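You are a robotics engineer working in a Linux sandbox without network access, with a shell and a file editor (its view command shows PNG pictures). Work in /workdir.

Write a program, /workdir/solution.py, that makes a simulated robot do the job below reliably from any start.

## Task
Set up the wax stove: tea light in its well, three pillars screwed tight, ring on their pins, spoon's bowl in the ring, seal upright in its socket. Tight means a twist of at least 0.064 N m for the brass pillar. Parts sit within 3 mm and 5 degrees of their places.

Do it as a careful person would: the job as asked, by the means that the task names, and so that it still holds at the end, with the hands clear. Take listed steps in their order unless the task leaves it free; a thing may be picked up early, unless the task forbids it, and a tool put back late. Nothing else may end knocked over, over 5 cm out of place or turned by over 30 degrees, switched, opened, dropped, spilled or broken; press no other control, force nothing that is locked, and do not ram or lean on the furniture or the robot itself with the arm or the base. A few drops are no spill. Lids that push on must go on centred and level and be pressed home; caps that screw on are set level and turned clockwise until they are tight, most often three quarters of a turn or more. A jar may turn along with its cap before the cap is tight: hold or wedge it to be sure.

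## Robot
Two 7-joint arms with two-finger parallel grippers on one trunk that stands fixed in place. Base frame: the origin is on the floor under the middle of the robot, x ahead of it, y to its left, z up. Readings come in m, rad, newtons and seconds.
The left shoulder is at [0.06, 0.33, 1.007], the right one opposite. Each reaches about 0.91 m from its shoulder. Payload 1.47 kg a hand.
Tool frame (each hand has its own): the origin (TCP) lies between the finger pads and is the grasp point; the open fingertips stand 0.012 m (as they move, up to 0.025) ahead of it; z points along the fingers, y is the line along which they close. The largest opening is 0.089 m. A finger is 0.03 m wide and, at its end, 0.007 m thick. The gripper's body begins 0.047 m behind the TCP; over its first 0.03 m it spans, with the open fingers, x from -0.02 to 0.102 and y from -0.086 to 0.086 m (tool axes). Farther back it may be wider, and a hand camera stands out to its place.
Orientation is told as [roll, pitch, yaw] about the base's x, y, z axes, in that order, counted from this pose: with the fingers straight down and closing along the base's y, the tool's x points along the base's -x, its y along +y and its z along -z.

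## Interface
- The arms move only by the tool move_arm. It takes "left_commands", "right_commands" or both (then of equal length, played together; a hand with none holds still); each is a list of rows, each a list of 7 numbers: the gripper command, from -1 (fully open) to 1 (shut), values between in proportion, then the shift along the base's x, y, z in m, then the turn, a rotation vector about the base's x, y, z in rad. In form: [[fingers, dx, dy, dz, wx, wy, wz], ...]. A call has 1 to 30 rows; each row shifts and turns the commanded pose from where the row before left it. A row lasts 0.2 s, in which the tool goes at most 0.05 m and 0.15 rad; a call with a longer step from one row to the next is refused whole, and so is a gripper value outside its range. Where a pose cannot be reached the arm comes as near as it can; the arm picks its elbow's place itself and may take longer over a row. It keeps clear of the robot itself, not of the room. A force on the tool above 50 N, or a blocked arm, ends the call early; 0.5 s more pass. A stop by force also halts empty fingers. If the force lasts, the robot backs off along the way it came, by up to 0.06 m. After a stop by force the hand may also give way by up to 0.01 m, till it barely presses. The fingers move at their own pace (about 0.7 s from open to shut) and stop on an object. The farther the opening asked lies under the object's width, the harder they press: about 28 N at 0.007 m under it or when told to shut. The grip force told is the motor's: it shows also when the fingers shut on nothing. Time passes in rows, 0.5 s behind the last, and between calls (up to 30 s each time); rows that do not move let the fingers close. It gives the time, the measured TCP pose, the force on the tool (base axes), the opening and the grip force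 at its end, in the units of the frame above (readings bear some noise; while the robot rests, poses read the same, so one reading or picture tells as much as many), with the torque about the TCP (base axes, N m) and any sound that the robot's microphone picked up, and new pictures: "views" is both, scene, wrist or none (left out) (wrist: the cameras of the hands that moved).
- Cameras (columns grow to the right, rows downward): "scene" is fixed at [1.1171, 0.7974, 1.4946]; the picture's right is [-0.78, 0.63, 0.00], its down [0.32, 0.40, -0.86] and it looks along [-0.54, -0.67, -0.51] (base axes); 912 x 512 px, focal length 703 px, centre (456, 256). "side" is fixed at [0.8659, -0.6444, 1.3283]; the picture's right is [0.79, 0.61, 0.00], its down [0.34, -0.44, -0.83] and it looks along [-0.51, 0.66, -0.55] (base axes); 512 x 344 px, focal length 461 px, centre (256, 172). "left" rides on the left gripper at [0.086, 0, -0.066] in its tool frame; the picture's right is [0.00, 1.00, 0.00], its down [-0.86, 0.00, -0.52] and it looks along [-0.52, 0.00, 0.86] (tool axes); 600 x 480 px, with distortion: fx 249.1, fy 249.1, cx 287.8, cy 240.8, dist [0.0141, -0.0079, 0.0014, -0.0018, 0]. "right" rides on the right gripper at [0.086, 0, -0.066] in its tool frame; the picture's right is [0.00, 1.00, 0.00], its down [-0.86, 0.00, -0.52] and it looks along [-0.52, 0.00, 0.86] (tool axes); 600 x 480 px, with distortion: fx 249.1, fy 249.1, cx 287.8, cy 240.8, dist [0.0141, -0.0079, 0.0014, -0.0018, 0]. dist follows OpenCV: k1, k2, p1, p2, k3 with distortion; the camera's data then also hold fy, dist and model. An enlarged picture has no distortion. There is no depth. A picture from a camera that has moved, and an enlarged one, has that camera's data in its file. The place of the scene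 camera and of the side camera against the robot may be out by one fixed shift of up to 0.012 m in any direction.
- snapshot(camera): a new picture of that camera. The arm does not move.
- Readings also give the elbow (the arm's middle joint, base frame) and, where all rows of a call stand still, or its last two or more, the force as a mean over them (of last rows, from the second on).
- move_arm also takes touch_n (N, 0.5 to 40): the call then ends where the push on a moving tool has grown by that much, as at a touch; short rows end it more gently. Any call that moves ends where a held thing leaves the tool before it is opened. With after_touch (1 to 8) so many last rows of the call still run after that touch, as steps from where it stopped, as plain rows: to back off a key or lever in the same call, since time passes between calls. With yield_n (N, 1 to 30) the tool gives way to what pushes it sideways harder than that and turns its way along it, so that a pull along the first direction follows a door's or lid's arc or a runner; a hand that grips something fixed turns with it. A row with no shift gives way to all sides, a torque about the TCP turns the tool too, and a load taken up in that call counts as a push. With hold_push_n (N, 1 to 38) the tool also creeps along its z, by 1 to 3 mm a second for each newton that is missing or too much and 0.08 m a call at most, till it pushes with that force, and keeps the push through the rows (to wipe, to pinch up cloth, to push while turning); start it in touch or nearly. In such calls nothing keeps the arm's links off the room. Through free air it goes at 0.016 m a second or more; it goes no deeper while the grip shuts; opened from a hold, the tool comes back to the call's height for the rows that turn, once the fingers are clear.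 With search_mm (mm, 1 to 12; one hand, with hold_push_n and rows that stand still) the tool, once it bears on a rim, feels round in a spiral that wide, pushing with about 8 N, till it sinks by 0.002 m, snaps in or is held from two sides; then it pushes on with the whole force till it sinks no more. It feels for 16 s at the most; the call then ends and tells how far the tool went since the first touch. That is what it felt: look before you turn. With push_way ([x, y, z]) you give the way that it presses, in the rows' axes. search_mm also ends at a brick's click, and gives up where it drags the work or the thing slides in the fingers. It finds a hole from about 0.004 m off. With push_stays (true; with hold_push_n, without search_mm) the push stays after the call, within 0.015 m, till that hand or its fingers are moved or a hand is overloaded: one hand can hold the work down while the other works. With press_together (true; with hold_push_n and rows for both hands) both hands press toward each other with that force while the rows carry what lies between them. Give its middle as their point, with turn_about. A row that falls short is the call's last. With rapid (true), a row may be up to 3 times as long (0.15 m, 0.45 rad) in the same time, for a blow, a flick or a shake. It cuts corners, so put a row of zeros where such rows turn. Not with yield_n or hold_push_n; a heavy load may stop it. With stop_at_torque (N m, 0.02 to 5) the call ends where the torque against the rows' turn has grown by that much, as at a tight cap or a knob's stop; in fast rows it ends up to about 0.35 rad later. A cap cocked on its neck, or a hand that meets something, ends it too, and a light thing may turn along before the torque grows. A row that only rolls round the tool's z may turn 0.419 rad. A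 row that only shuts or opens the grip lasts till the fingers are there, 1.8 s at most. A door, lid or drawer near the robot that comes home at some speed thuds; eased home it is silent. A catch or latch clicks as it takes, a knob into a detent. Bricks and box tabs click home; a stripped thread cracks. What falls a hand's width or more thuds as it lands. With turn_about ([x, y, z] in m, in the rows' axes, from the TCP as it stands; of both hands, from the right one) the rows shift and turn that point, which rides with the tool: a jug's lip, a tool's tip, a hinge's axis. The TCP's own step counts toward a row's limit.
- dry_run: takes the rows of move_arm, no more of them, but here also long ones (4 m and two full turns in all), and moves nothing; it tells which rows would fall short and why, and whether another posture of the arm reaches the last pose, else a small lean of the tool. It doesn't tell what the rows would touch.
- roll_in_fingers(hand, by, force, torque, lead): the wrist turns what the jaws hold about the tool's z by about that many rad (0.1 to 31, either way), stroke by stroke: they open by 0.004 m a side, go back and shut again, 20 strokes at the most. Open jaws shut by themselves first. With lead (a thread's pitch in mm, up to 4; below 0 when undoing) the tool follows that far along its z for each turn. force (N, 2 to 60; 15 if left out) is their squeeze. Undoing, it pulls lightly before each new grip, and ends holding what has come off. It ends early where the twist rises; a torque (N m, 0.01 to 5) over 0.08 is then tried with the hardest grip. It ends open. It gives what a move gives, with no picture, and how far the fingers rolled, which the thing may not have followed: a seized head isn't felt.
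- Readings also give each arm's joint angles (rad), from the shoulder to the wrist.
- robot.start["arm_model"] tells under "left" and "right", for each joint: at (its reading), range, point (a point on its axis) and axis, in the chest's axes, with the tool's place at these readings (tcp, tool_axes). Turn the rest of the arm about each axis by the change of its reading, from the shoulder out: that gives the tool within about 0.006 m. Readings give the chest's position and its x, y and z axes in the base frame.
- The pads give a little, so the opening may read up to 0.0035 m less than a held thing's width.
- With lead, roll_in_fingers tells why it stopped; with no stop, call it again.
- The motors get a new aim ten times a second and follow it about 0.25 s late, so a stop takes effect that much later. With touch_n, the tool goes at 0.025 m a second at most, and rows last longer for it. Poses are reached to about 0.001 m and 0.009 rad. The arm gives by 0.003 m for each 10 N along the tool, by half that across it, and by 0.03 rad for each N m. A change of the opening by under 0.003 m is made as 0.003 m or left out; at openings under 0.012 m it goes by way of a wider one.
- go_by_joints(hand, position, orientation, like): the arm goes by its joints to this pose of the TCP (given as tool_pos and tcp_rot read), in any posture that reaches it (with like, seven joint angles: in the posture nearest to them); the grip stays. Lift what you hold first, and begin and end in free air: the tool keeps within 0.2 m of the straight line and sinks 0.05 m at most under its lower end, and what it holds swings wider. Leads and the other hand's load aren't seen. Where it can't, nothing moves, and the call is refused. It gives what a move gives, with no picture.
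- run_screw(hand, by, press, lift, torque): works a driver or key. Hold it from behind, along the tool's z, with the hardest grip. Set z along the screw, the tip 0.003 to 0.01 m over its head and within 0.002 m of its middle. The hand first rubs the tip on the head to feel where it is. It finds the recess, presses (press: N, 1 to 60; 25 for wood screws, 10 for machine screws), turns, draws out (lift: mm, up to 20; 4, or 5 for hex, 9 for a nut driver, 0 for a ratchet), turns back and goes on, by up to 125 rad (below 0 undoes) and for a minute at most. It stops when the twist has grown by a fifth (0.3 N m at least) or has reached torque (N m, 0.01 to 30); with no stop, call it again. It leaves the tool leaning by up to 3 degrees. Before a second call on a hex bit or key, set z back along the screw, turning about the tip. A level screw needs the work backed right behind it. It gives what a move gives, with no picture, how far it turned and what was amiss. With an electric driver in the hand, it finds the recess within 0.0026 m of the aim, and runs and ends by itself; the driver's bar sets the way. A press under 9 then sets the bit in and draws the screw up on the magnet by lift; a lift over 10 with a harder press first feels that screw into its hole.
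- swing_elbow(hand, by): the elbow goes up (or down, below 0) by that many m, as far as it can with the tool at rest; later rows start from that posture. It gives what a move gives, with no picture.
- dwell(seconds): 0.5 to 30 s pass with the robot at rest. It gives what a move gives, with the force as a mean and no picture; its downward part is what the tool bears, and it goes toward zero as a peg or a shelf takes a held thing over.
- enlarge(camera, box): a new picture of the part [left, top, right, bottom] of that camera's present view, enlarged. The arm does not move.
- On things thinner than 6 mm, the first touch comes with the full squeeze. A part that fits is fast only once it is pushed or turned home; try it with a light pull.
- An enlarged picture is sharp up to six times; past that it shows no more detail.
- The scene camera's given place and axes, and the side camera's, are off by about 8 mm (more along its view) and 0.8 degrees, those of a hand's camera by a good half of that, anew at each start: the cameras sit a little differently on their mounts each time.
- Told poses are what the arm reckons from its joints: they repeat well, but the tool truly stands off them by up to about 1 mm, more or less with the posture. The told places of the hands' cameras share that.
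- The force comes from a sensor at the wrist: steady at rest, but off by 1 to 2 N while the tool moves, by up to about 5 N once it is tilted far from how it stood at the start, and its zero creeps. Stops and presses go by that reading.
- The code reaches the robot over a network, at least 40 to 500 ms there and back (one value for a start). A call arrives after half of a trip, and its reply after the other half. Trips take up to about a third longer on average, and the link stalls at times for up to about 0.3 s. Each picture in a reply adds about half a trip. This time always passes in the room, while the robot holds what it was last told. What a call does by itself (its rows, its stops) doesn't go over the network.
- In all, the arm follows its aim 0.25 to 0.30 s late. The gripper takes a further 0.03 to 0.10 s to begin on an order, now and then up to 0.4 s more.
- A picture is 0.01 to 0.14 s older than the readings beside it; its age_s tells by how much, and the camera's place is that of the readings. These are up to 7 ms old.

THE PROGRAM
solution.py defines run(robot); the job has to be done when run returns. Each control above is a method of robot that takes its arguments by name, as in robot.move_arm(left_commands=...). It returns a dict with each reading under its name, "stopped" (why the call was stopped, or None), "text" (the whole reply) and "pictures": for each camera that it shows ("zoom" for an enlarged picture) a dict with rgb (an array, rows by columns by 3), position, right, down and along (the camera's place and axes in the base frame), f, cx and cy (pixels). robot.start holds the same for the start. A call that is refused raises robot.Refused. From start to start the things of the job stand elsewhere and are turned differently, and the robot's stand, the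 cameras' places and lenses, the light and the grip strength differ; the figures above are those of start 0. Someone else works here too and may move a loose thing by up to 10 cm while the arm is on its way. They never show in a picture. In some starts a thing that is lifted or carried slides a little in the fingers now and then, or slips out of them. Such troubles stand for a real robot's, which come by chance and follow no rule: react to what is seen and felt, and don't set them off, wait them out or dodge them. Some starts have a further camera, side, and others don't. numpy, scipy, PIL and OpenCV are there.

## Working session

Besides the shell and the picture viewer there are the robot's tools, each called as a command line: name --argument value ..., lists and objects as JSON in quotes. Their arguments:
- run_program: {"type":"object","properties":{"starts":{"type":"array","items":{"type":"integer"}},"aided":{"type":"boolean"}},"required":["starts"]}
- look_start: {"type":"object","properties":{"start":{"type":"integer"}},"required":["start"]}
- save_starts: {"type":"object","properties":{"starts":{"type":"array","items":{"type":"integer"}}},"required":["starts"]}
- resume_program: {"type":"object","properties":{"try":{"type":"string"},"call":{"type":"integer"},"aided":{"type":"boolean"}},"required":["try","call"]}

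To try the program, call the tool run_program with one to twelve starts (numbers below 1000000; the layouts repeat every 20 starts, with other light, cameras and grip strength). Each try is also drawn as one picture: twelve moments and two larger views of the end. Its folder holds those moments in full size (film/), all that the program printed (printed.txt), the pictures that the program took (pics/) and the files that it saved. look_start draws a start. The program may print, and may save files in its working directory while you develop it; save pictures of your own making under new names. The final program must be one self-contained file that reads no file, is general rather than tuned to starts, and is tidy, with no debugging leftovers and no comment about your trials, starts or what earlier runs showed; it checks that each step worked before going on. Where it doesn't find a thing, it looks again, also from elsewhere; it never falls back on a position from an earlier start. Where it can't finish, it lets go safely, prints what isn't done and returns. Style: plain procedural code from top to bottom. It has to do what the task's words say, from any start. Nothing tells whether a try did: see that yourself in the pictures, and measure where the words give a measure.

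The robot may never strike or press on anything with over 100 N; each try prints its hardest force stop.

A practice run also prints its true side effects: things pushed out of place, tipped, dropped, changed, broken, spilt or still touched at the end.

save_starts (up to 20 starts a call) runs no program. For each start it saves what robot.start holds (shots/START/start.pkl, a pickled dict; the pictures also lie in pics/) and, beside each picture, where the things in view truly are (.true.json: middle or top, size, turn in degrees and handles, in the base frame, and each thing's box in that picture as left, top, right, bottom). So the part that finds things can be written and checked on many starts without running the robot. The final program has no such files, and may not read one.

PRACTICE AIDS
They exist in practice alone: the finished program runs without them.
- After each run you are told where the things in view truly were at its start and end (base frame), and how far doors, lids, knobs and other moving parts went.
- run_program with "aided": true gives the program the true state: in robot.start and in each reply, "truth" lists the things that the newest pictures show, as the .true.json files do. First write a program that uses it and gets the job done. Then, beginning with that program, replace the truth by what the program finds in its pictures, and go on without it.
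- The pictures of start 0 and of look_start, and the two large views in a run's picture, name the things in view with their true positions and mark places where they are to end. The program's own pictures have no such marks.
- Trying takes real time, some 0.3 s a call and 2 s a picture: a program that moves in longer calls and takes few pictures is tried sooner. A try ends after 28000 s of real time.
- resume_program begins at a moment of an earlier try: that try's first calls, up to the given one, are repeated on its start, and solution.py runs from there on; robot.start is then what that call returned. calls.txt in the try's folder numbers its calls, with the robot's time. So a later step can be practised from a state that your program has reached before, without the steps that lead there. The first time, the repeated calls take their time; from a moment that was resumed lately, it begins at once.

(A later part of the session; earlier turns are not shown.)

```bash
cd /workdir && cat src/f_plan.py src/g_steps.py
```

```text
# ---------------------------------------------------------------- choosing a hand and a grip

TOO_COSTLY = 40


def obstacles(job, near, leave_out=None):
    """Rows for the points of the things round a place: x, y, z and the margin to keep from them."""
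    things = [(name, T, 1 if name == "tray floor" else 2) for name, T in job.fixed]
    things += [("slab", job.base, 1), ("studs", job.base, 2)]
    things += [(name, job.base @ T, 3) for name, T in job.done]
    things += [(name, T, 7) for name, poses in job.loose.items() for T in poses if T is not leave_out]
    rows = np.vstack([with_margin(apply(T, BODIES[name]), margin) for name, T, margin in things]
                     + [with_margin(points, 2) for points in job.felt])
    return rows[norm(rows[:, :2] - near[:2], axis=1) < 0.08 + 2 * (rows[:, 2] - job.table).clip(0.01)]


def with_margin(points, margin):
    return np.c_[points, np.full(len(points), margin * MM)]


def crowding(T, opening, rows, floor):
    """A cost that grows as the hand at pose T comes near to the floor or the obstacles."""
    lowest = apply(T, hand_corners(opening))[:, 2].min()
    rows = rows[rows[:, 2] + 5 * rows[:, 3] > lowest]
    local = apply(inv(T), rows[:, :3])
    local[:, 1] = abs(local[:, 1])
    away = np.min([norm(local - local.clip(low, high), axis=1) for low, high in hand_boxes(opening)], 0)
    nearness = (rows[:, 3] / away.clip(0.1 * MM)).max(initial=0)
    return 2 * nearness ** 2 + 2 * (MM / max(lowest - floor, 0.1 * MM)) ** 2


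def awkwardness(job, hand, T):
    lean, twist = lean_and_twist(job, hand, T)
    spare = FULL_STRETCH - stretch(job, hand, T)
    if spare < 0 or not 0.4 < twist < 5.9 or norm(lean) > 1.15:
        return np.inf
    return 3 * norm(lean) + 0.08 * (twist - np.pi) ** 2 + 2 * max(0, 1 - spare / 0.025) ** 2


def grips(job, name, T):
    """All ways to take the part at pose T, each with its cost apart from the arm's."""
    others, own = obstacles(job, centre_of(name, T), T), with_margin(apply(T, BODIES[name]), 1.5)
    bottom = own[:, 2].min()
    floor = max(job.table, bottom) if bottom < job.table + 4 * MM else job.table
    for way in (HOLDS_LYING if lying(T) else HOLDS).get(name, []):
        if way.along is None:
            upright, yaws = turn(swing(Z, T[:3, 2])), circle(36)
        else:
            upright, yaws = np.eye(3), heading(T[:3, :3] @ way.along) + circle(2)
        for yaw, lean, beyond in product(yaws, way.leans, way.beyonds):
            point = np.array([-way.aside if lean > 0 else way.aside, 0, fingertip(way.width) - beyond])
            pose = frame(apply(T, way.point), upright @ turn(yaw * Z) @ turn(lean * Y) @ DOWN) @ frame(-point)
            held = inv(pose) @ T
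            cost, opening = min((crowding(pose, opening, others, floor) + crowding(pose, opening, own, 0), opening)
                                for opening in np.minimum(way.width + np.array([14, 9, 5]) * MM, OPEN))
            cost += crowding(pose, way.width, others, floor) + way.cost + 2 * (1 - beyond / way.beyonds[0])
            if name == "spoon" and held[0, 3] < 0:
                cost += 3  # the fingers would hide the bowl from the camera
            if cost < TOO_COSTLY:
                yield SimpleNamespace(name=name, held=held, point=point, width=way.width, drop=way.drop,
                                      opening=opening, cost=cost, source=T)


def turns_of(name):
    """The turns about its upright axis in which a part may sit in its place."""
    if name == "spoon":
        return np.linspace(0.9, 2 * np.pi - 0.9, 27)  # the handle leaves the socket free
    return circle(3 if name == "ring" else 36)


def best_seat(job, hand, grip, places):
    """The cheapest of the places, in the base's frame, for a part in this grip; and its cost."""
    rows, options = obstacles(job, apply(job.base, places[0][:3, 3]), grip.source), []
    for place, angle in product(places, turns_of(grip.name)):
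        seat = place @ spin(angle)
        pose = raised(job.base @ seat @ inv(grip.held), grip.drop + (3 * MM if grip.drop else 0))
        cost = awkwardness(job, hand, pose) + (1 + np.cos(angle) if grip.name == "spoon" else 0)
        options.append((cost, seat, pose))
    best = np.inf, None
    for cost, seat, pose in sorted(options, key=lambda option: option[0]):
        if cost < best[0]:
            cost += max(crowding(pose, opening, rows, job.table)
                        for opening in (grip.width, let_go_opening(grip)))
            best = min(best, (cost, seat), key=lambda option: option[0])
    return best


def let_go_opening(grip):
    return min(grip.width + 10 * MM, OPEN)


def within_reach(job, hand, grip, seat):
    """Asks the robot whether the arm can make the whole way."""
    take, put = grip.source @ inv(grip.held), job.base @ seat @ inv(grip.held)
    points = np.vstack([hand_corners(grip.width), apply(grip.held, BODIES[grip.name])])
    over_take, over_put = overhead(job, hand, take, points), overhead(job, hand, put, points)
    poses, twist = [tool(job, hand)], twist_now(job, hand)
    for goal in (over_take, take, over_take, over_put, put):
        poses += path(job, hand, poses[-1], goal, (twist, np.pi), 0.3, 1.0)[1:]
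        twist = np.pi
    try:
        reply = call(job, "dry_run", **{hand + "_commands": rows_along(job, hand, poses)})
    except job.robot.Refused:
        return False
    return "fall short" not in reply["text"]


def plan(job, name, poses, places):
    """The hand, grip and seat by which one of the parts at these poses is best brought to a place."""
    options = []
    for T in poses:
        for grip, hand in product(list(grips(job, name, T)), SIDE):
            cost = grip.cost + awkwardness(job, hand, T @ inv(grip.held)) + (hand in job.parked)
            options.append((cost, hand, grip))
    plans = []
    for cost, hand, grip in sorted(options, key=lambda option: option[0]):
        if cost > TOO_COSTLY or len(plans) >= 12 and cost + 1.5 > min(p[0] for p in plans):
            break
        seat_cost, seat = best_seat(job, hand, grip, places)
        if cost + seat_cost < TOO_COSTLY:
            plans.append((cost + seat_cost, hand, grip, seat))
    for _, hand, grip, seat in sorted(plans, key=lambda p: p[0])[:12]:
        take_turn(job, hand)
        if within_reach(job, hand, grip, seat):
            return hand, grip, seat
    return None


# ---------------------------------------------------------------- the steps

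ENTRY = {"tea light": WELL_DEPTH, "pillar": STUD_HEIGHT, "ring": 6.1 * MM, "spoon": 13.1 * MM,
         "seal": SOCKET_DEPTH}
SIGHT = {"tea light": 0.035, "pillar": 0.04, "ring": 0.055, "spoon": 0.08, "seal": 0.055}
THREAD = 2.3 * MM
RESTS = [frame(np.array(at) * MM) for at in ((15, 28, 0), (15, -28, 0), (82, 30, 0), (82, -30, 0))]
FINE = (3, 2, 1, 0.6, 0.5)


def look_again(job, hand, name, T, views):
    """Checks that a loose part is still at pose T, and gives its pose from all views of it."""
    view = look(job, hand, centre_of(name, T), SIGHT[name])
    found, matched = fit_loose(job, [view], name, T, FINE)
    if matched < 0.45 or norm(centre_of(name, found) - centre_of(name, T)) > 5 * MM:
        raise Setback(f"the {name} is not where it was seen")
    views.append(view)
    return fit_loose(job, views, name, T, FINE)[0]


def pick_up(job, hand, grip, views):
    name, pose = grip.name, grip.source @ inv(grip.held)
    travel(job, hand, pose)
    set_fingers(job, hand, grip.opening)
    T = look_again(job, hand, name, grip.source, views)
    pose[:3, 3] = apply(T @ inv(grip.held), grip.point) - pose[:3, :3] @ grip.point
    if move(job, hand, pose, 0.01, touch_n=3):
        settle(job)
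        pose, short = raised(tool(job, hand), 1.5 * MM), tool(job, hand)[2, 3] - pose[2, 3]
        if short > MM:
            tips = hand_boxes(grip.opening)[0].T / MM
            tips = block(np.linspace(*tips[0], 7), np.r_[tips[1], -tips[1]], tips[2, 1:])
            job.felt.append(apply(tool(job, hand), tips))
            raise Setback(f"the fingers met something beside the {name}")
        move(job, hand, pose)
    trim(job, hand, pose, grip.point, 0.6 * MM)
    T = look_again(job, hand, name, T, views)
    set_fingers(job, hand, 0)
    settle(job)
    if not -4 * MM < gap(job, hand) - grip.width < 2.5 * MM:
        set_fingers(job, hand, grip.opening)
        raise Setback(f"the fingers did not close on the {name} alone")
    job.loose[name] = [U for U in job.loose[name] if U is not grip.source]
    held = inv(tool(job, hand)) @ T
    grip.held, grip.source = frame(-apply(held @ inv(grip.held), grip.point) * Y) @ held, T
    job.load[hand] = grip


def measure_load(job, hand, view):
    """Finds how the part sits in the fingers now, and tells how far it has slid."""
    grip = job.load[hand]
    roll = 0.15 if grip.name == "spoon" else 0.01
    spread, basis = [0.0007, 0.0005, 0.004, roll, 0.2, 0.01], view.wrist @ frame(grip.point)
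    before, fits = view.wrist @ grip.held, []
    for angle, shift in product((0, -0.15, 0.15, -0.3, 0.3, -0.5, 0.5), np.arange(0, 19, 3) * MM):
        guess = raised(basis @ nudge(np.r_[0, 0, 0, angle * Y]) @ inv(basis) @ before, -shift)
        T, matched = fit([view], SHAPES[grip.name], guess, spread, FINE, basis)
        slid = norm(apply(T, BODIES[grip.name]) - apply(before, BODIES[grip.name]), axis=1).max()
        fits.append((matched - 0.1 * min(slid / MM, 1.5), slid, T))
        if fits[0][0] > 0.75:
            break
    rating, slid, T = max(fits, key=lambda f: f[0])
    if rating < 0.3:
        return 0.0
    grip.held = inv(view.wrist) @ T
    return slid


def measure_base(job, hand, views):
    """Finds the base anew in the views; tells whether it is there."""
    load = job.load[hand]
    hidden = on_the_stove(job) + (solids(load.name, views[0].wrist @ load.held) if load else [])
    spread = [0.003, 0.003, 0.0007, 0.002, 0.002, 0.02]
    T, matched = fit(views, SHAPES["base"], job.base, spread, (5,) + FINE, hidden=hidden)
    if matched > 0.45:
        job.base = T
    return matched > 0.45


def carry_over(job, hand, seat):
    """Brings the load over its seat, and checks there that it and the base are as they were."""
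    grip = job.load[hand]
    for _ in range(4):
        take_turn(job, hand)
        travel(job, hand, job.base @ seat @ inv(grip.held))
        spot, load = apply(job.base, seat[:3, 3]), centre_of(grip.name, tool(job, hand) @ grip.held)
        view = look(job, hand, (spot + load) / 2, 0.05 + SIGHT[grip.name])
        slid = measure_load(job, hand, view)
        there = measure_base(job, hand, [view])
        if there and slid < 3 * MM:
            return seat
        if not there:
            find_base(job, OTHER[hand])
        cost, seat = best_seat(job, hand, grip, [seat @ spin(-heading(seat[:3, 0]))])
        if cost > 2 * TOO_COSTLY:
            break
    raise Setback(f"the {grip.name} could not be brought over its place")


def lower_into(job, hand, seat, entry, rest):
    """Lowers the load into a seat that is entry deep; tells whether it bears there, rest high."""
    grip = job.load[hand]

    def aim(height):
        return job.base @ frame(height * Z) @ seat @ inv(grip.held)

    def is_down():
        settle(job)
        height = (inv(job.base @ seat) @ tool(job, hand) @ grip.held)[2, 3]
        return height < rest + max(0.4 * (entry - rest), 2 * MM)

    for attempt in range(3):
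        if move(job, hand, aim(entry + 8 * MM), 0.01, touch_n=3):
            move(job, hand, raised(tool(job, hand), 8 * MM))
        view = look(job, hand, centre_of(grip.name, job.base @ seat), 0.025 + SIGHT[grip.name])
        measure_load(job, hand, view)
        if not measure_base(job, hand, [view]):
            return False
        move(job, hand, aim(entry + 4 * MM), 0.01, touch_n=3)
        trim(job, hand, aim(entry + 4 * MM), grip.held[:3, 3], 0.5 * MM)
        if not move(job, hand, raised(tool(job, hand), rest - entry - 9 * MM), 0.002, touch_n=3):
            continue
        if entry and not is_down():
            play(job, hand, [[job.grip[hand], 0, 0, 0, 0, 0, 0]] * 3, hold_push_n=5,
                 search_mm=3 + attempt, push_way=(-job.base[:3, 2]).tolist())
        if is_down():
            return True
    return False


def let_go(job, hand):
    grip, job.load[hand] = job.load[hand], None
    job.loose[grip.name].insert(0, tool(job, hand) @ grip.held)
    set_fingers(job, hand, let_go_opening(grip))


def put_back(job, hand):
    """Sets the load down where it was taken from."""
    grip = job.load[hand]
    take_turn(job, hand)
    pose = grip.source @ inv(grip.held)
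    travel(job, hand, pose)
    move(job, hand, raised(pose, -5 * MM), 0.005, touch_n=3)
    let_go(job, hand)


def screw_pose(job, hand, seat):
    foot = job.base @ seat
    return posed(job, hand, apply(foot, (SCREW_HOLD + THREAD) * Z), np.pi, swing(Z, foot[:3, 2]))


def reach_for_screwing(job, seat):
    """Brings a hand's open fingers round the pillar that stands on a stud; gives that hand."""
    cost, hand = min((awkwardness(job, h, screw_pose(job, h, seat)) + (h in job.parked), h) for h in SIDE)
    if cost == np.inf:
        raise Unfinished("neither arm reaches a pillar's stud from above")
    take_turn(job, hand)
    travel(job, hand, screw_pose(job, hand, seat))
    set_fingers(job, hand, 0.026)
    if not measure_base(job, hand, [look(job, hand, apply(job.base, seat[:3, 3]), 0.08)]):
        find_base(job, hand)
        raise Setback("the base is not where it was seen")
    if move(job, hand, screw_pose(job, hand, seat), 0.01, touch_n=3):
        raise Setback("the fingers met something beside the pillar")
    trim(job, hand, screw_pose(job, hand, seat), np.zeros(3), 0.6 * MM)
    return hand


def screw_tight(job, hand):
    """Turns the pillar between the fingers clockwise, till it stands a twist well over the one asked."""
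    for _ in range(2):
        reply = call(job, "roll_in_fingers", hand=hand, by=22, force=15, torque=0.085, lead=0.8)
        tight = "twist" in (reply["stopped"] or "")
        if tight:
            call(job, "roll_in_fingers", hand=hand, by=0.5, force=15, torque=0.1)
            break
    set_fingers(job, hand, 0.026)
    if not tight:
        raise Setback("the pillar did not come tight")


def sits_in(T, seat, within):
    off = inv(seat) @ T
    return norm(off[:3, 3]) < within and angle_between(off[:3, 2], Z) < np.radians(4)


def inspect(job, hand):
    """Looks at the stove from two sides. What does not sit in its place counts as loose again."""
    for twists in ((1.2, 2.9), (2.2, 4.2)):
        views = two_views(job, hand, apply(job.base, 0.02 * Z), 0.1, twists)
        if not measure_base(job, hand, views):
            find_base(job, hand)
            continue
        wrong = []
        for name, seat in job.done:
            hidden = [points for other, T in job.done if T is not seat and T[2, 3] + MM > seat[2, 3]
                      for points in solids(other, job.base @ T)]
            T, matched = fit(views, SHAPES[name], job.base @ seat, [0.003] * 3 + [0.05] * 2 + [0.2],
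                             FINE, hidden=hidden)
            if seat is job.done[-1][1] and not (matched > 0.4 and sits_in(T, job.base @ seat, 2 * MM)):
                wrong.append((name, seat))
        if not wrong:
            return
    name, seat = job.done.pop()
    job.loose[name].insert(0, job.base @ seat)
    raise Setback(f"the {name} does not sit right")


def carry_to(job, name, views, poses, places):
    """Takes one of the parts at these poses and lowers it into a place; gives the hand and the seat."""
    chosen = plan(job, name, poses, places)
    direct = chosen is not None
    if not direct and name in ("pillar", "seal"):
        chosen = plan(job, name, poses, RESTS)
    if chosen is None:
        job.felt.clear()
        raise Setback(f"no way was found to take the {name}")
    hand, grip, seat = chosen
    pick_up(job, hand, grip, views)
    entry, rest = (ENTRY[name], THREAD if name == "pillar" else grip.drop) if direct else (0, 0)
    for _ in range(2):
        seat = carry_over(job, hand, seat)
        if lower_into(job, hand, seat, entry, rest):
            if direct:
                return hand, seat
            let_go(job, hand)
            raise Setback(f"the {name} was stood up on the way, to be taken anew")
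    raise Setback(f"the {name} did not go down into its place")


def bring(job, name, places):
    """One go at taking a loose part to one of the places on the base, and making it fast."""
    views, poses = find(job, name)
    within = (4.5 if name == "pillar" else 2) * MM
    there = [(T, P) for T, P in product(poses, places) if sits_in(T, job.base @ P, within)]
    if there:
        T, seat = there[0]
        hand, seat = nearer_hand(T[:3, 3]), seat @ spin(heading((inv(job.base) @ T)[:3, 0]))
        job.loose[name].sort(key=lambda U: U is not T)
    else:
        hand, seat = carry_to(job, name, views, poses, places)
        let_go(job, hand)
    if name == "pillar":
        now, wanted = tool(job, hand), screw_pose(job, hand, seat)
        if norm(now[:3, 3] - wanted[:3, 3]) > 2.5 * MM or angle_between(now[:3, 2], wanted[:3, 2]) > 0.035:
            hand = reach_for_screwing(job, seat)
        screw_tight(job, hand)
    job.loose[name].pop(0)
    job.done.append((name, seat))
    inspect(job, hand)


def free_hands(job):
    """Sets down what the hands hold, and lifts them clear."""
    for hand in sorted(SIDE, key=lambda h: h in job.parked):
        try:
            if job.load[hand]:
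                put_back(job, hand)
            rise(job, hand)
        except Setback as setback:
            print("Setback:", setback)


STEPS = [("tea light", [frame(WELL - WELL_DEPTH * Z)]),
         ("pillar", [frame(at) for at in STUDS]),
         ("ring", [frame(WELL + PILLAR_HEIGHT * Z)]),
         ("spoon", [frame(WELL + (PILLAR_HEIGHT + RING_HEIGHT) * Z)]),
         ("seal", [frame(SOCKET - SOCKET_DEPTH * Z)])]


def steps_left(job):
    """The parts that are not all in their places, in order, each with its free places."""
    free = [(name, [P for P in places if all(norm(T[:3, 3] - P[:3, 3]) > MM for _, T in job.done)])
            for name, places in STEPS]
    return [(name, places) for name, places in free if places]


def assemble(job):
    """Does the steps in their order, beginning one again after a setback."""
    while steps_left(job):
        try:
            bring(job, *steps_left(job)[0])
            job.setbacks = 0
        except Setback as setback:
            print("Setback:", setback)
            job.setbacks += 1
            if job.setbacks > 7:
                raise Unfinished(str(setback))
            free_hands(job)


def new_job(robot):
    """What is known as the work goes on."""
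    start = robot.start
    chest = np.array(start["chest position"])
    return SimpleNamespace(
        robot=robot, now=start, settled=False, lens=start["pictures"], parked=set(), setbacks=0,
        shoulder={h: chest + start["arm_model"][h]["point"][0] for h in SIDE},
        grip={h: -1.0 for h in SIDE}, load={h: None for h in SIDE}, mount={h: np.eye(4) for h in SIDE},
        table=0.76,  # a first guess at its height, till the base has been measured
        base=None, fixed=[], felt=[], loose={name: [] for name, _ in STEPS}, done=[])


def run(robot):
    job = new_job(robot)
    try:
        get_bearings(job)
        assemble(job)
        for hand in sorted(SIDE, key=lambda h: h in job.parked):
            park(job, hand)
        print("The wax stove is set up.")
    except (Unfinished, Setback, robot.Refused) as trouble:
        print(f"Stopped: {trouble}. Not done:", ", ".join(name for name, _ in steps_left(job)))
        free_hands(job)
```

```bash
cd /workdir && cat dev/hook.py dev/lib.py dev/lg.sh dev/build.sh dev/t2.py dev/truth.py; ls runs runs/010_start44
```

```text
# ---- DEV HOOKS
import pickle as _pk, time as _time, os as _os, builtins as _bi
np.set_printoptions(suppress=True, linewidth=200, precision=2)
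_J = []
def say(*a):
    with open('dbg.txt', 'a') as f:
        _bi.print('%6.1f' % _J[0].now['t'] if _J else '', *a, file=f)
def print(*a):
    say('PRINT', *a); _bi.print(*a)
def show(T):
    return '%s ax %s yaw %.1f' % (np.round(T[:3, 3] * 1e3, 1), np.round(np.degrees(np.arcsin(T[:2, 2].clip(-1, 1))), 1), np.degrees(np.arctan2(T[1, 0], T[0, 0])))
_call, _look, _fit, _plan, _bring, _detect, _cal, _ml, _mb, _new = call, look, fit, plan, bring, detect, calibrate, measure_load, measure_base, new_job
_n = [0]; _last = [None]; _quiet = [0]
_TN = {'base': 'marble stove base', 'tea light': 'tea light', 'pillar': 'brass pillar', 'ring': 'brass ring', 'spoon': 'melting spoon', 'seal': 'wax seal'}
_MID = {k: np.array(v) for k, v in {'base': [0, 0, -7], 'tea light': [0, 0, 8], 'pillar': [0, 0, 28.5], 'ring': [0, 0, 3.5], 'spoon': [42.5, 0, -1.8], 'seal': [0, 0, 42]}.items()}
def _true(r, name, T):
    L = r.get('truth') or []
    L = [t for t in (L['things'] if isinstance(L, dict) else L) if t['name'] == _TN.get(name) and 'centre' in t]
    return min(L, key=lambda t: norm(apply(T, _MID[name] * MM) - t['centre'])) if L else None
def _err(name, T):
    t = _true(_last[0], name, T)
    return 'ERR %s t%s' % (((apply(T, _MID[name] * MM) - t['centre']) * 1e3).round(1), t.get('tilt')) if t else ''
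def call(job, control, **k):
    if not _J: _J.append(job)
    _n[0] += 1
    r = _call(job, control, **k); _last[0] = r
    if 'truth' in r:
        for h in SIDE:
            g = job.load[h]
            if g and h + '_tool_pos' in r and control != 'enlarge':
                t = _true(r, g.name, (tool(job, h) @ g.held))
                if t:
                    c = apply(inv(tool(job, h)), t['centre']) * 1e3
                    if getattr(g, '_c', None) is None or norm(c - g._c) > 1.8:
                        say('      TRUE in hand', g.name, c.round(1), 'est', (apply(g.held, _MID[g.name] * MM) * 1e3).round(1), 'tilt', t.get('tilt'), 'z', t['centre'][2], 'call', _n[0]); g._c = c
    if control == 'dry_run':
        if 'fall short' in r['text']: say('#%d' % _n[0], 'dry', r['text'][:200].replace('\n', ' '))
    elif control not in ('enlarge', 'dwell'):
        h = k.get('hand') or ('left' if 'left_commands' in k else 'right')
        opt = ' '.join('%s=%s' % (a, b) for a, b in k.items() if not a.endswith('_commands') and a not in ('hand', 'push_way'))
        extra = [l for l in r['text'].split('\n') if not l.startswith(('left_', 'right_', 'chest', 't:', 'stopped', 'left joints', 'right joints'))]
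        say('#%d' % _n[0], control if control != 'move_arm' else 'mv%d' % len(k[h + '_commands']), h[0], opt, np.array(r[h + '_tool_pos']) * 1e3, 'F', r[h + '_contact_force'], 'gap %.1f' % (1e3 * r[h + '_finger_gap']), 'j7 %.1f' % r[h + '_joint angles'][6], (r['stopped'] or '').replace('the force on the tool changed by as much as was asked; the commanded pose now lies on the row', 'TOUCH').replace('stopped in ', '')[:110].split("'s line")[0], *extra)
    return r
def look(job, hand, point, radius):
    v = _look(job, hand, point, radius); v.n = _n[0]
    d = {k: x for k, x in vars(v).items() if k != 'maps'}; d['gap'] = gap(job, hand); d['hand'] = hand; d['truth'] = _last[0].get('truth')
    d['file'] = sorted(f for f in _os.listdir('pics') if f.endswith('.png'))[-1] if _os.path.isdir('pics') else None
    d['jpg'] = cv2.imencode('.jpg', _last[0]['pictures']['zoom']['rgb'], [1, 98, cv2.IMWRITE_JPEG_SAMPLING_FACTOR, cv2.IMWRITE_JPEG_SAMPLING_FACTOR_444])[1]
    with open('views.pkl', 'ab') as f: _pk.dump(d, f)
    return v
def fit(views, shape, T, spread, reaches, basis=None, hidden=()):
    out, q = _fit(views, shape, T, spread, reaches, basis, hidden)
    name = ([k for k in SHAPES if SHAPES[k][0] is shape[0]] + ['?'])[0]
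    if not (_quiet[0] and _qs and len(views) == 1 and name != 'base'):
      with open('fits.pkl', 'ab') as f: _pk.dump(dict(views=[getattr(v, 'n', -1) for v in views], name=name, T0=T, T=out, q=q, spread=spread, reaches=reaches, basis=basis, hidden=[h.astype('f4') for h in hidden], kind=_quiet[0]), f)
    if not _quiet[0]: say('   fit', name, [getattr(v, 'n', -1) for v in views], show(out), 'q %.2f' % q, 'moved', np.round((out[:3, 3] - T[:3, 3]) * 1e3, 1), _err(name, out))
    elif _quiet[0] == 'detect': _qs.append(q)
    return out, q
_qs = []
def detect(job, views, name, spot, radius):
    _quiet[0] = 'detect'; del _qs[:]; t = _time.process_time()
    out = _detect(job, views, name, spot, radius); _quiet[0] = 0
    say('   detect', name, [v.n for v in views], '%.1fs' % (_time.process_time() - t), np.array(_qs), ' | '.join(show(T) + ' ' + _err(name, T) for T in out))
    return out
def calibrate(job, hand):
    _quiet[0] = 'detect'; del _qs[:]
    ok = _cal(job, hand); _quiet[0] = 0
    say('CAL', hand, ok, np.array(_qs[1::2]), show(job.mount[hand]), 'base', show(job.base), 'table %.4f' % job.table); return ok
def plan(job, name, poses, places):
    t = _time.process_time(); out = _plan(job, name, poses, places)
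    if out:
        h, g, seat = out; a, b = g.source @ inv(g.held), job.base @ seat @ inv(g.held)
        say('PLAN', name, h, '%.1fs cost %.1f open %.0f' % (_time.process_time() - t, g.cost, g.opening * 1e3), 'held', show(g.held), 'seat', show(seat), *['lean %.2f tw %.2f st %.3f' % (norm(lean_and_twist(job, h, P)[0]), lean_and_twist(job, h, P)[1], stretch(job, h, P)) for P in (a, b)])
    return out
def measure_load(job, hand, view):
    b = job.load[hand].held; _quiet[0] = 'detect'; del _qs[:]; s = _ml(job, hand, view); _quiet[0] = 0
    say('   load [%d]' % view.n, show(b), '->', show(job.load[hand].held), 'q %.2f max %.2f' % (_qs[0], max(_qs)), 'slid %.1f' % (s * 1e3), _err(job.load[hand].name, view.wrist @ job.load[hand].held)); return s
def bring(job, name, places):
    say('BRING', name, 'after call', _n[0])
    with open('states.pkl', 'ab') as f: _pk.dump((_n[0], {k: v for k, v in vars(job).items() if k not in ('robot', 'now', 'lens')}, {h: {k: v for k, v in job.lens[h].items()} for h in SIDE} if not _os.path.getsize('states.pkl') else None), f)
    return _bring(job, name, places)
import sys,pickle,glob,os
sys.path.insert(0,'/workdir/dev')
for _f in sorted(glob.glob('/workdir/src/[a-y]_*.py')): exec(compile(open(_f).read(),_f,'exec'))
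from truth import load as truth
from mont import mont
np.set_printoptions(suppress=True,linewidth=200,precision=2)
def records(f):
    out=[]
    with open(f,'rb') as h:
        while True:
            try: out.append(pickle.load(h))
            except EOFError: return out
def mkview(d):
    v=SimpleNamespace(**d); v.rgb=cv2.imdecode(d['jpg'],1); v.maps=channels(v.rgb); blank_fingers(v,v.gap); return v
def views_of(run,ns=None): return [mkview(d) for d in records(run+'/views.pkl') if ns is None or d['n'] in ns]
def show(T): return '%s ax %s yaw %.1f'%(T[:3,3]*1e3,np.degrees(T[:2,2]),np.degrees(np.arctan2(T[1,0],T[0,0])))
def overlay(v,name,T,reach=1.5,hidden=(),size=400,channel=None,pad=1.35,shape=None):
    shape=shape or SHAPES[name]
    P=project(v,apply(T,np.vstack([p.points for p in shape]))); c=(P.min(0)+P.max(0))/2; k=size/(np.ptp(P,axis=0).max()*pad)
    src=v.rgb
    if channel:
        m=v.maps[channel]; lo,hi=np.nanpercentile(m,[.2,99.9]); src=np.dstack([(np.nan_to_num((m-lo)/(hi-lo)).clip(0,1)*255).astype(np.uint8)]*3)
    im=cv2.warpAffine(src,np.array([[k,0,size/2-k*c[0]],[0,k,size/2-k*c[1]]]),(size,size),flags=cv2.INTER_CUBIC)
    f=lambda p:tuple(np.round(((p-c)*k+size/2)*16).astype(int).tolist())
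    for part,spots,normals in visible_outlines(v,shape,T,list(hidden)):
        off,found,shown=find_edges(v,part,spots,normals,reach*MM)[:3]
        px=project(v,spots); sc=v.f/np.median(apply(inv(v.pose),spots)[:,2])
        for p,n,o,fo,sh in zip(px,normals,off,found,shown):
            cv2.circle(im,f(p),18,(0,255,0) if sh else (0,0,255),-1,cv2.LINE_AA,4)
            if fo: cv2.circle(im,f(p+n*o*sc),18,(255,0,255),-1,cv2.LINE_AA,4)
    cv2.putText(im,str(v.n),(3,12),0,.45,(255,255,0)); return im
#!/bin/bash
# lg.sh run from to : condensed log
awk -v a=${2:-0} -v b=${3:-99999} '$1>=a && $1<=b' runs/$1/dbg.txt | grep -v "detect .*\] *$" | grep -v " mv[0-9]* [lr]  \[.*j7 -\?[0-9.]* *$" | sed 's/  */ /g; s/\[ /[/g; s/the twist at the wrist rose to the torque asked for/TIGHT/; s/ax \[/[/; s/ (left hand)//; s/ (right hand)//; s/ j7 -\?[0-9.]*//' | cut -c1-${4:-190}
#!/bin/bash
# build.sh [extra files]: dev build with hooks ; build.sh final : clean build
cd /workdir
if [ "$1" = final ]; then cat src/[a-y]_*.py > solution.py; else cat src/[a-y]_*.py dev/hook.py "$@" > solution.py; fi
python3 -m py_compile solution.py && wc -l solution.py; rm -rf __pycache__
exec(open('dev/lib.py').read())
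import time
def within_reach(*a): return True
def take_turn(job,h): job.parked={OTHER[h]}
for s in map(int,sys.argv[1:]):
    tr=truth(s); g=lambda n:[t for t in tr if t['name']==n]
    P=lambda t,z=None: frame(np.r_[t['centre'][:2],t['foot_top_z'][0] if z is None else z])@spin(np.radians(t['yaw']))
    job=SimpleNamespace(shoulder={h:np.array([.06,.33*SIDE[h],1.007]) for h in SIDE},parked={'right'},table=.759,base=P(g('marble stove base')[0],.781),fixed=[],felt=[],done=[],
      loose={'tea light':[P(t) for t in g('tea light')],'pillar':[P(t) for t in g('brass pillar')],'ring':[P(t) for t in g('brass ring')],'spoon':[P(t,t['centre'][2])@frame(axes=turn(Y*np.radians(t['tilt'])))@frame([-.0425,0,.0018]) for t in g('melting spoon')],'seal':[P(t) for t in g('wax seal')]})
    for t in g('pillar tray')+g('spoon tray'): job.fixed+=[('tray',P(t)),('tray floor',P(t))]
    for t in g('spoon tray'): job.fixed+=[('fittings',P(t))]
    line=[]
    for name,places in STEPS:
        places=list(places)
        while places:
            t0=time.time(); out=plan(job,name,job.loose[name],places)
            if out is None: line.append(name+' NONE'); places.pop(); continue
            h,gr,seat=out; a,b=gr.source@inv(gr.held),job.base@seat@inv(gr.held)
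            line.append('%s %s %.0fs c%.0f l%.1f/%.1f t%.1f/%.1f'%(name[:3],h[0],time.time()-t0,gr.cost,norm(lean_and_twist(job,h,a)[0]),norm(lean_and_twist(job,h,b)[0]),lean_and_twist(job,h,a)[1],lean_and_twist(job,h,b)[1]))
            job.loose[name]=[T for T in job.loose[name] if T is not gr.source]; job.done.append((name,seat)); places=[p for p in places if norm(p[:3,3]-seat[:3,3])>MM]
    print(s,' | '.join(line),flush=True)
import json,pickle,glob
N=['marble stove base','brass pillar','tea light','brass ring','melting spoon','wax seal','spoon tray','pillar tray']
def load(s):
    T={}
    for f in glob.glob(f'/workdir/shots/{s}/pics/*.true.json'):
        for t in json.load(open(f))['things']:
            if 'centre' in t: T[(t['name'],tuple(t['centre']))]=t
    return [T[k] for k in sorted(T)]
if __name__=='__main__':
  for n in N:
    print(n)
    for s in range(20):
        print('  ',s,*[f"{t['centre']} {t.get('yaw')} {t.get('tilt')} {t.get('foot_top_z')}" for t in load(s) if t['name']==n][:1])
  print({(t['name'],str(t)) for s in range(20) for t in load(s) if 'size' not in t})
runs:
002_start1
003_start0
004_start5
005_start3
006_start5
007_start5
008_start20
008_start21
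008_start22
008_start23
008_start24
008_start26
008_start27
008_start28
008_start29
008_start31
008_start33
008_start39
009_start20
009_start23
009_start24
009_start39
010_start40
010_start44
010_start46
010_start59

runs/010_start44:
calls.txt
dbg.txt
film
film.png
fits.pkl
pics
printed.txt
solution.py
states.pkl
views.pkl
```

```bash
cd /workdir && grep -n "BRING\|PRINT\|PLAN" runs/010_start44/dbg.txt | cut -c1-220; echo; grep "BRING\|PRINT\|PLAN" runs/010_start59/dbg.txt | cut -c1-220; echo; grep "BRING\|PRINT\|PLAN" runs/010_start46/dbg.txt | cut -c1-220
```

```text
34:  77.2 BRING tea light after call 50
42:  91.5 PLAN tea light left 1.7s cost 0.8 open 47 held [ 7.   0.  31.1] ax [ 0. -0.] yaw -9.7 seat [-42.   0.  -5.] ax [0. 0.] yaw 40.0 lean 0.06 tw 2.85 st 0.427 lean 0.00 tw 2.42 st 0.521
75: 154.8 BRING pillar after call 100
82: 162.4 PLAN pillar left 1.7s cost 0.3 open 26 held [ 0. -0. 45.] ax [-0.  0.] yaw 70.0 seat [-42.  29.   0.] ax [0. 0.] yaw 0.0 lean 0.00 tw 4.29 st 0.495 lean 0.00 tw 3.11 st 0.554
112: 285.2 BRING pillar after call 139
119: 292.6 PLAN pillar left 1.3s cost 0.3 open 26 held [ 0. -0. 45.] ax [-0.  0.] yaw 70.1 seat [-67.1 -14.5   0. ] ax [0. 0.] yaw 0.0 lean 0.00 tw 4.39 st 0.477 lean 0.00 tw 3.10 st 0.505
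151: 421.5 BRING pillar after call 180
158: 428.8 PLAN pillar left 0.7s cost 0.1 open 26 held [-0.  0. 45.] ax [ 0. -0.] yaw -9.8 seat [-16.9 -14.5   0. ] ax [0. 0.] yaw 90.0 lean 0.00 tw 3.09 st 0.463 lean 0.00 tw 3.35 st 0.522
191: 551.6 BRING ring after call 221
198: 563.5 PLAN ring right 0.4s cost 0.5 open 89 held [ 0.  -0.  17.2] ax [-0.  0.] yaw -27.5 seat [-42.    0.   50.5] ax [0. 0.] yaw 120.0 lean 0.00 tw 3.47 st 0.504 lean 0.00 tw 3.82 st 0.625
230: 607.0 BRING spoon after call 263
235: 614.8 PRINT Setback: no way was found to take the spoon
236: 614.8 BRING spoon after call 269
241: 625.6 PRINT Setback: no way was found to take the spoon
242: 625.6 BRING spoon after call 275
247: 636.0 PRINT Setback: no way was found to take the spoon
248: 636.0 BRING spoon after call 281
253: 648.2 PRINT Setback: no way was found to take the spoon
254: 648.2 BRING spoon after call 287
259: 659.2 PRINT Setback: no way was found to take the spoon
260: 659.2 BRING spoon after call 293
265: 670.0 PRINT Setback: no way was found to take the spoon
266: 670.0 BRING spoon after call 299
271: 682.4 PRINT Setback: no way was found to take the spoon
272: 682.4 BRING spoon after call 305
277: 693.3 PRINT Setback: no way was found to take the spoon
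278: 693.3 PRINT Stopped: no way was found to take the spoon. Not done: spoon, seal

  83.1 BRING tea light after call 50
  98.4 PLAN tea light left 2.0s cost 0.5 open 52 held [ 7.   0.  31.1] ax [-0. -0.] yaw -0.7 seat [-42.   0.  -5.] ax [0. 0.] yaw 30.0 lean 0.06 tw 3.07 st 0.450 lean 0.02 tw 3.99 st 0.560
 155.0 BRING pillar after call 92
 165.2 PLAN pillar left 1.9s cost 0.3 open 26 held [ 0. -0. 45.] ax [-0.  0.] yaw 70.0 seat [-16.9 -14.5   0. ] ax [0. 0.] yaw -90.0 lean 0.00 tw 4.22 st 0.551 lean 0.02 tw 3.13 st 0.595
 303.4 BRING pillar after call 133
 313.4 PLAN pillar left 0.8s cost 0.3 open 26 held [ 0. -0. 45.] ax [-0.  0.] yaw 69.8 seat [-67.1 -14.5   0. ] ax [0. 0.] yaw -90.0 lean 0.00 tw 4.30 st 0.531 lean 0.02 tw 3.16 st 0.547
 438.5 BRING pillar after call 172
 447.5 PLAN pillar left 0.6s cost 0.1 open 26 held [-0. -0. 45.] ax [0. 0.] yaw -9.9 seat [-42.  29.   0.] ax [0. 0.] yaw -10.0 lean 0.00 tw 3.00 st 0.516 lean 0.02 tw 3.08 st 0.557
 573.6 BRING ring after call 211
 586.3 PLAN ring right 0.5s cost 1.1 open 89 held [-0.   0.  17.2] ax [ 0. -0.] yaw -12.4 seat [-42.    0.   50.5] ax [0. 0.] yaw 120.0 lean 0.00 tw 2.97 st 0.555 lean 0.02 tw 1.97 st 0.616
 628.2 BRING spoon after call 247
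 637.2 PLAN spoon right 0.6s cost 5.3 open 26 held [-77.9  -0.6  16.5] ax [ 5.3 11.8] yaw -0.0 seat [-42.    0.   57.5] ax [0. 0.] yaw 160.2 lean 0.00 tw 4.70 st 0.420 lean 0.23 tw 1.14 st 0.544
 681.6 PRINT Setback: the spoon did not go down into its place
 702.1 BRING spoon after call 286
 712.0 PLAN spoon right 0.6s cost 5.4 open 26 held [-77.9  -0.7  16.3] ax [ 5.5 12.9] yaw 0.0 seat [-42.    0.   57.5] ax [0. 0.] yaw 160.2 lean 0.00 tw 4.68 st 0.421 lean 0.25 tw 1.14 st 0.540
 754.3 PRINT Setback: the spoon did not go down into its place
 773.3 BRING spoon after call 326
 781.8 PLAN spoon right 0.4s cost 5.1 open 26 held [-77.9  -0.6  16.4] ax [ 5.5 10.9] yaw -0.0 seat [-42.    0.   57.5] ax [0. 0.] yaw 160.2 lean 0.00 tw 4.68 st 0.420 lean 0.21 tw 1.14 st 0.548
 801.9 PRINT Setback: the spoon left the fingers
 801.9 BRING spoon after call 344
 813.0 PLAN spoon right 0.6s cost 4.9 open 26 held [103.8   0.6  15.4] ax [ -5.4 -11.4] yaw 180.0 seat [-42.    0.   57.5] ax [0. 0.] yaw -170.1 lean 0.00 tw 1.45 st 0.424 lean 0.21 tw 3.75 st 0.524
 852.2 PRINT Setback: the spoon did not go down into its place
 865.6 BRING spoon after call 386
 874.5 PLAN spoon right 0.5s cost 5.1 open 26 held [-77.9  -0.6  16.5] ax [ 5.4 11.5] yaw -0.0 seat [-42.    0.   57.5] ax [0. 0.] yaw 160.2 lean 0.00 tw 4.65 st 0.422 lean 0.22 tw 1.14 st 0.546
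 924.1 BRING seal after call 425
 933.9 PLAN seal right 0.7s cost 0.1 open 38 held [-19.8  -0.   74.9] ax [17.2  0. ] yaw 10.4 seat [ 58.   0. -10.] ax [0. 0.] yaw 20.0 lean 0.30 tw 3.21 st 0.452 lean 0.32 tw 3.24 st 0.619
 987.2 PRINT The wax stove is set up.

  75.1 BRING tea light after call 50
  90.1 PLAN tea light left 1.6s cost 0.7 open 52 held [ 7.   0.  31.1] ax [ 0. -0.] yaw 10.1 seat [-42.   0.  -5.] ax [0. 0.] yaw 20.0 lean 0.07 tw 3.25 st 0.336 lean 0.02 tw 3.94 st 0.394
 152.6 BRING pillar after call 94
 159.7 PLAN pillar left 2.2s cost 0.3 open 26 held [ 0. -0. 45.] ax [-0.  0.] yaw -70.0 seat [-42.  29.   0.] ax [0. 0.] yaw 60.0 lean 0.00 tw 2.00 st 0.400 lean 0.02 tw 3.16 st 0.395
 292.8 BRING pillar after call 134
 300.0 PLAN pillar left 1.4s cost 0.3 open 26 held [ 0. -0. 45.] ax [-0.  0.] yaw -69.7 seat [-16.9 -14.5   0. ] ax [0. 0.] yaw 50.0 lean 0.00 tw 1.89 st 0.385 lean 0.02 tw 3.07 st 0.429
 421.0 BRING pillar after call 173
 428.6 PLAN pillar left 0.6s cost 0.1 open 26 held [ 0.  0. 45.] ax [-0. -0.] yaw 10.2 seat [-67.1 -14.5   0. ] ax [0. 0.] yaw -30.0 lean 0.00 tw 3.16 st 0.376 lean 0.02 tw 3.09 st 0.380
 550.9 BRING ring after call 212
 562.4 PLAN ring right 0.4s cost 0.7 open 89 held [-0.   0.  17.2] ax [ 0. -0.] yaw -25.4 seat [-42.    0.   50.5] ax [0. 0.] yaw 120.0 lean 0.00 tw 3.50 st 0.458 lean 0.02 tw 2.46 st 0.577
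 617.5 BRING spoon after call 250
 626.8 PLAN spoon right 0.5s cost 3.1 open 26 held [95.8  0.2 61.6] ax [21.2 -3.4] yaw -180.0 seat [-42.    0.   57.5] ax [0. 0.] yaw -170.1 lean 0.25 tw 0.60 st 0.436 lean 0.39 tw 4.09 st 0.445
 738.4 BRING seal after call 346
 746.0 PLAN seal right 0.5s cost 0.1 open 38 held [-0.   0.  77.9] ax [ 0. -0.] yaw 30.2 seat [ 58.   0. -10.] ax [0. 0.] yaw 10.0 lean 0.00 tw 3.14 st 0.389 lean 0.02 tw 3.30 st 0.637
 791.0 PRINT The wax stove is set up.
```

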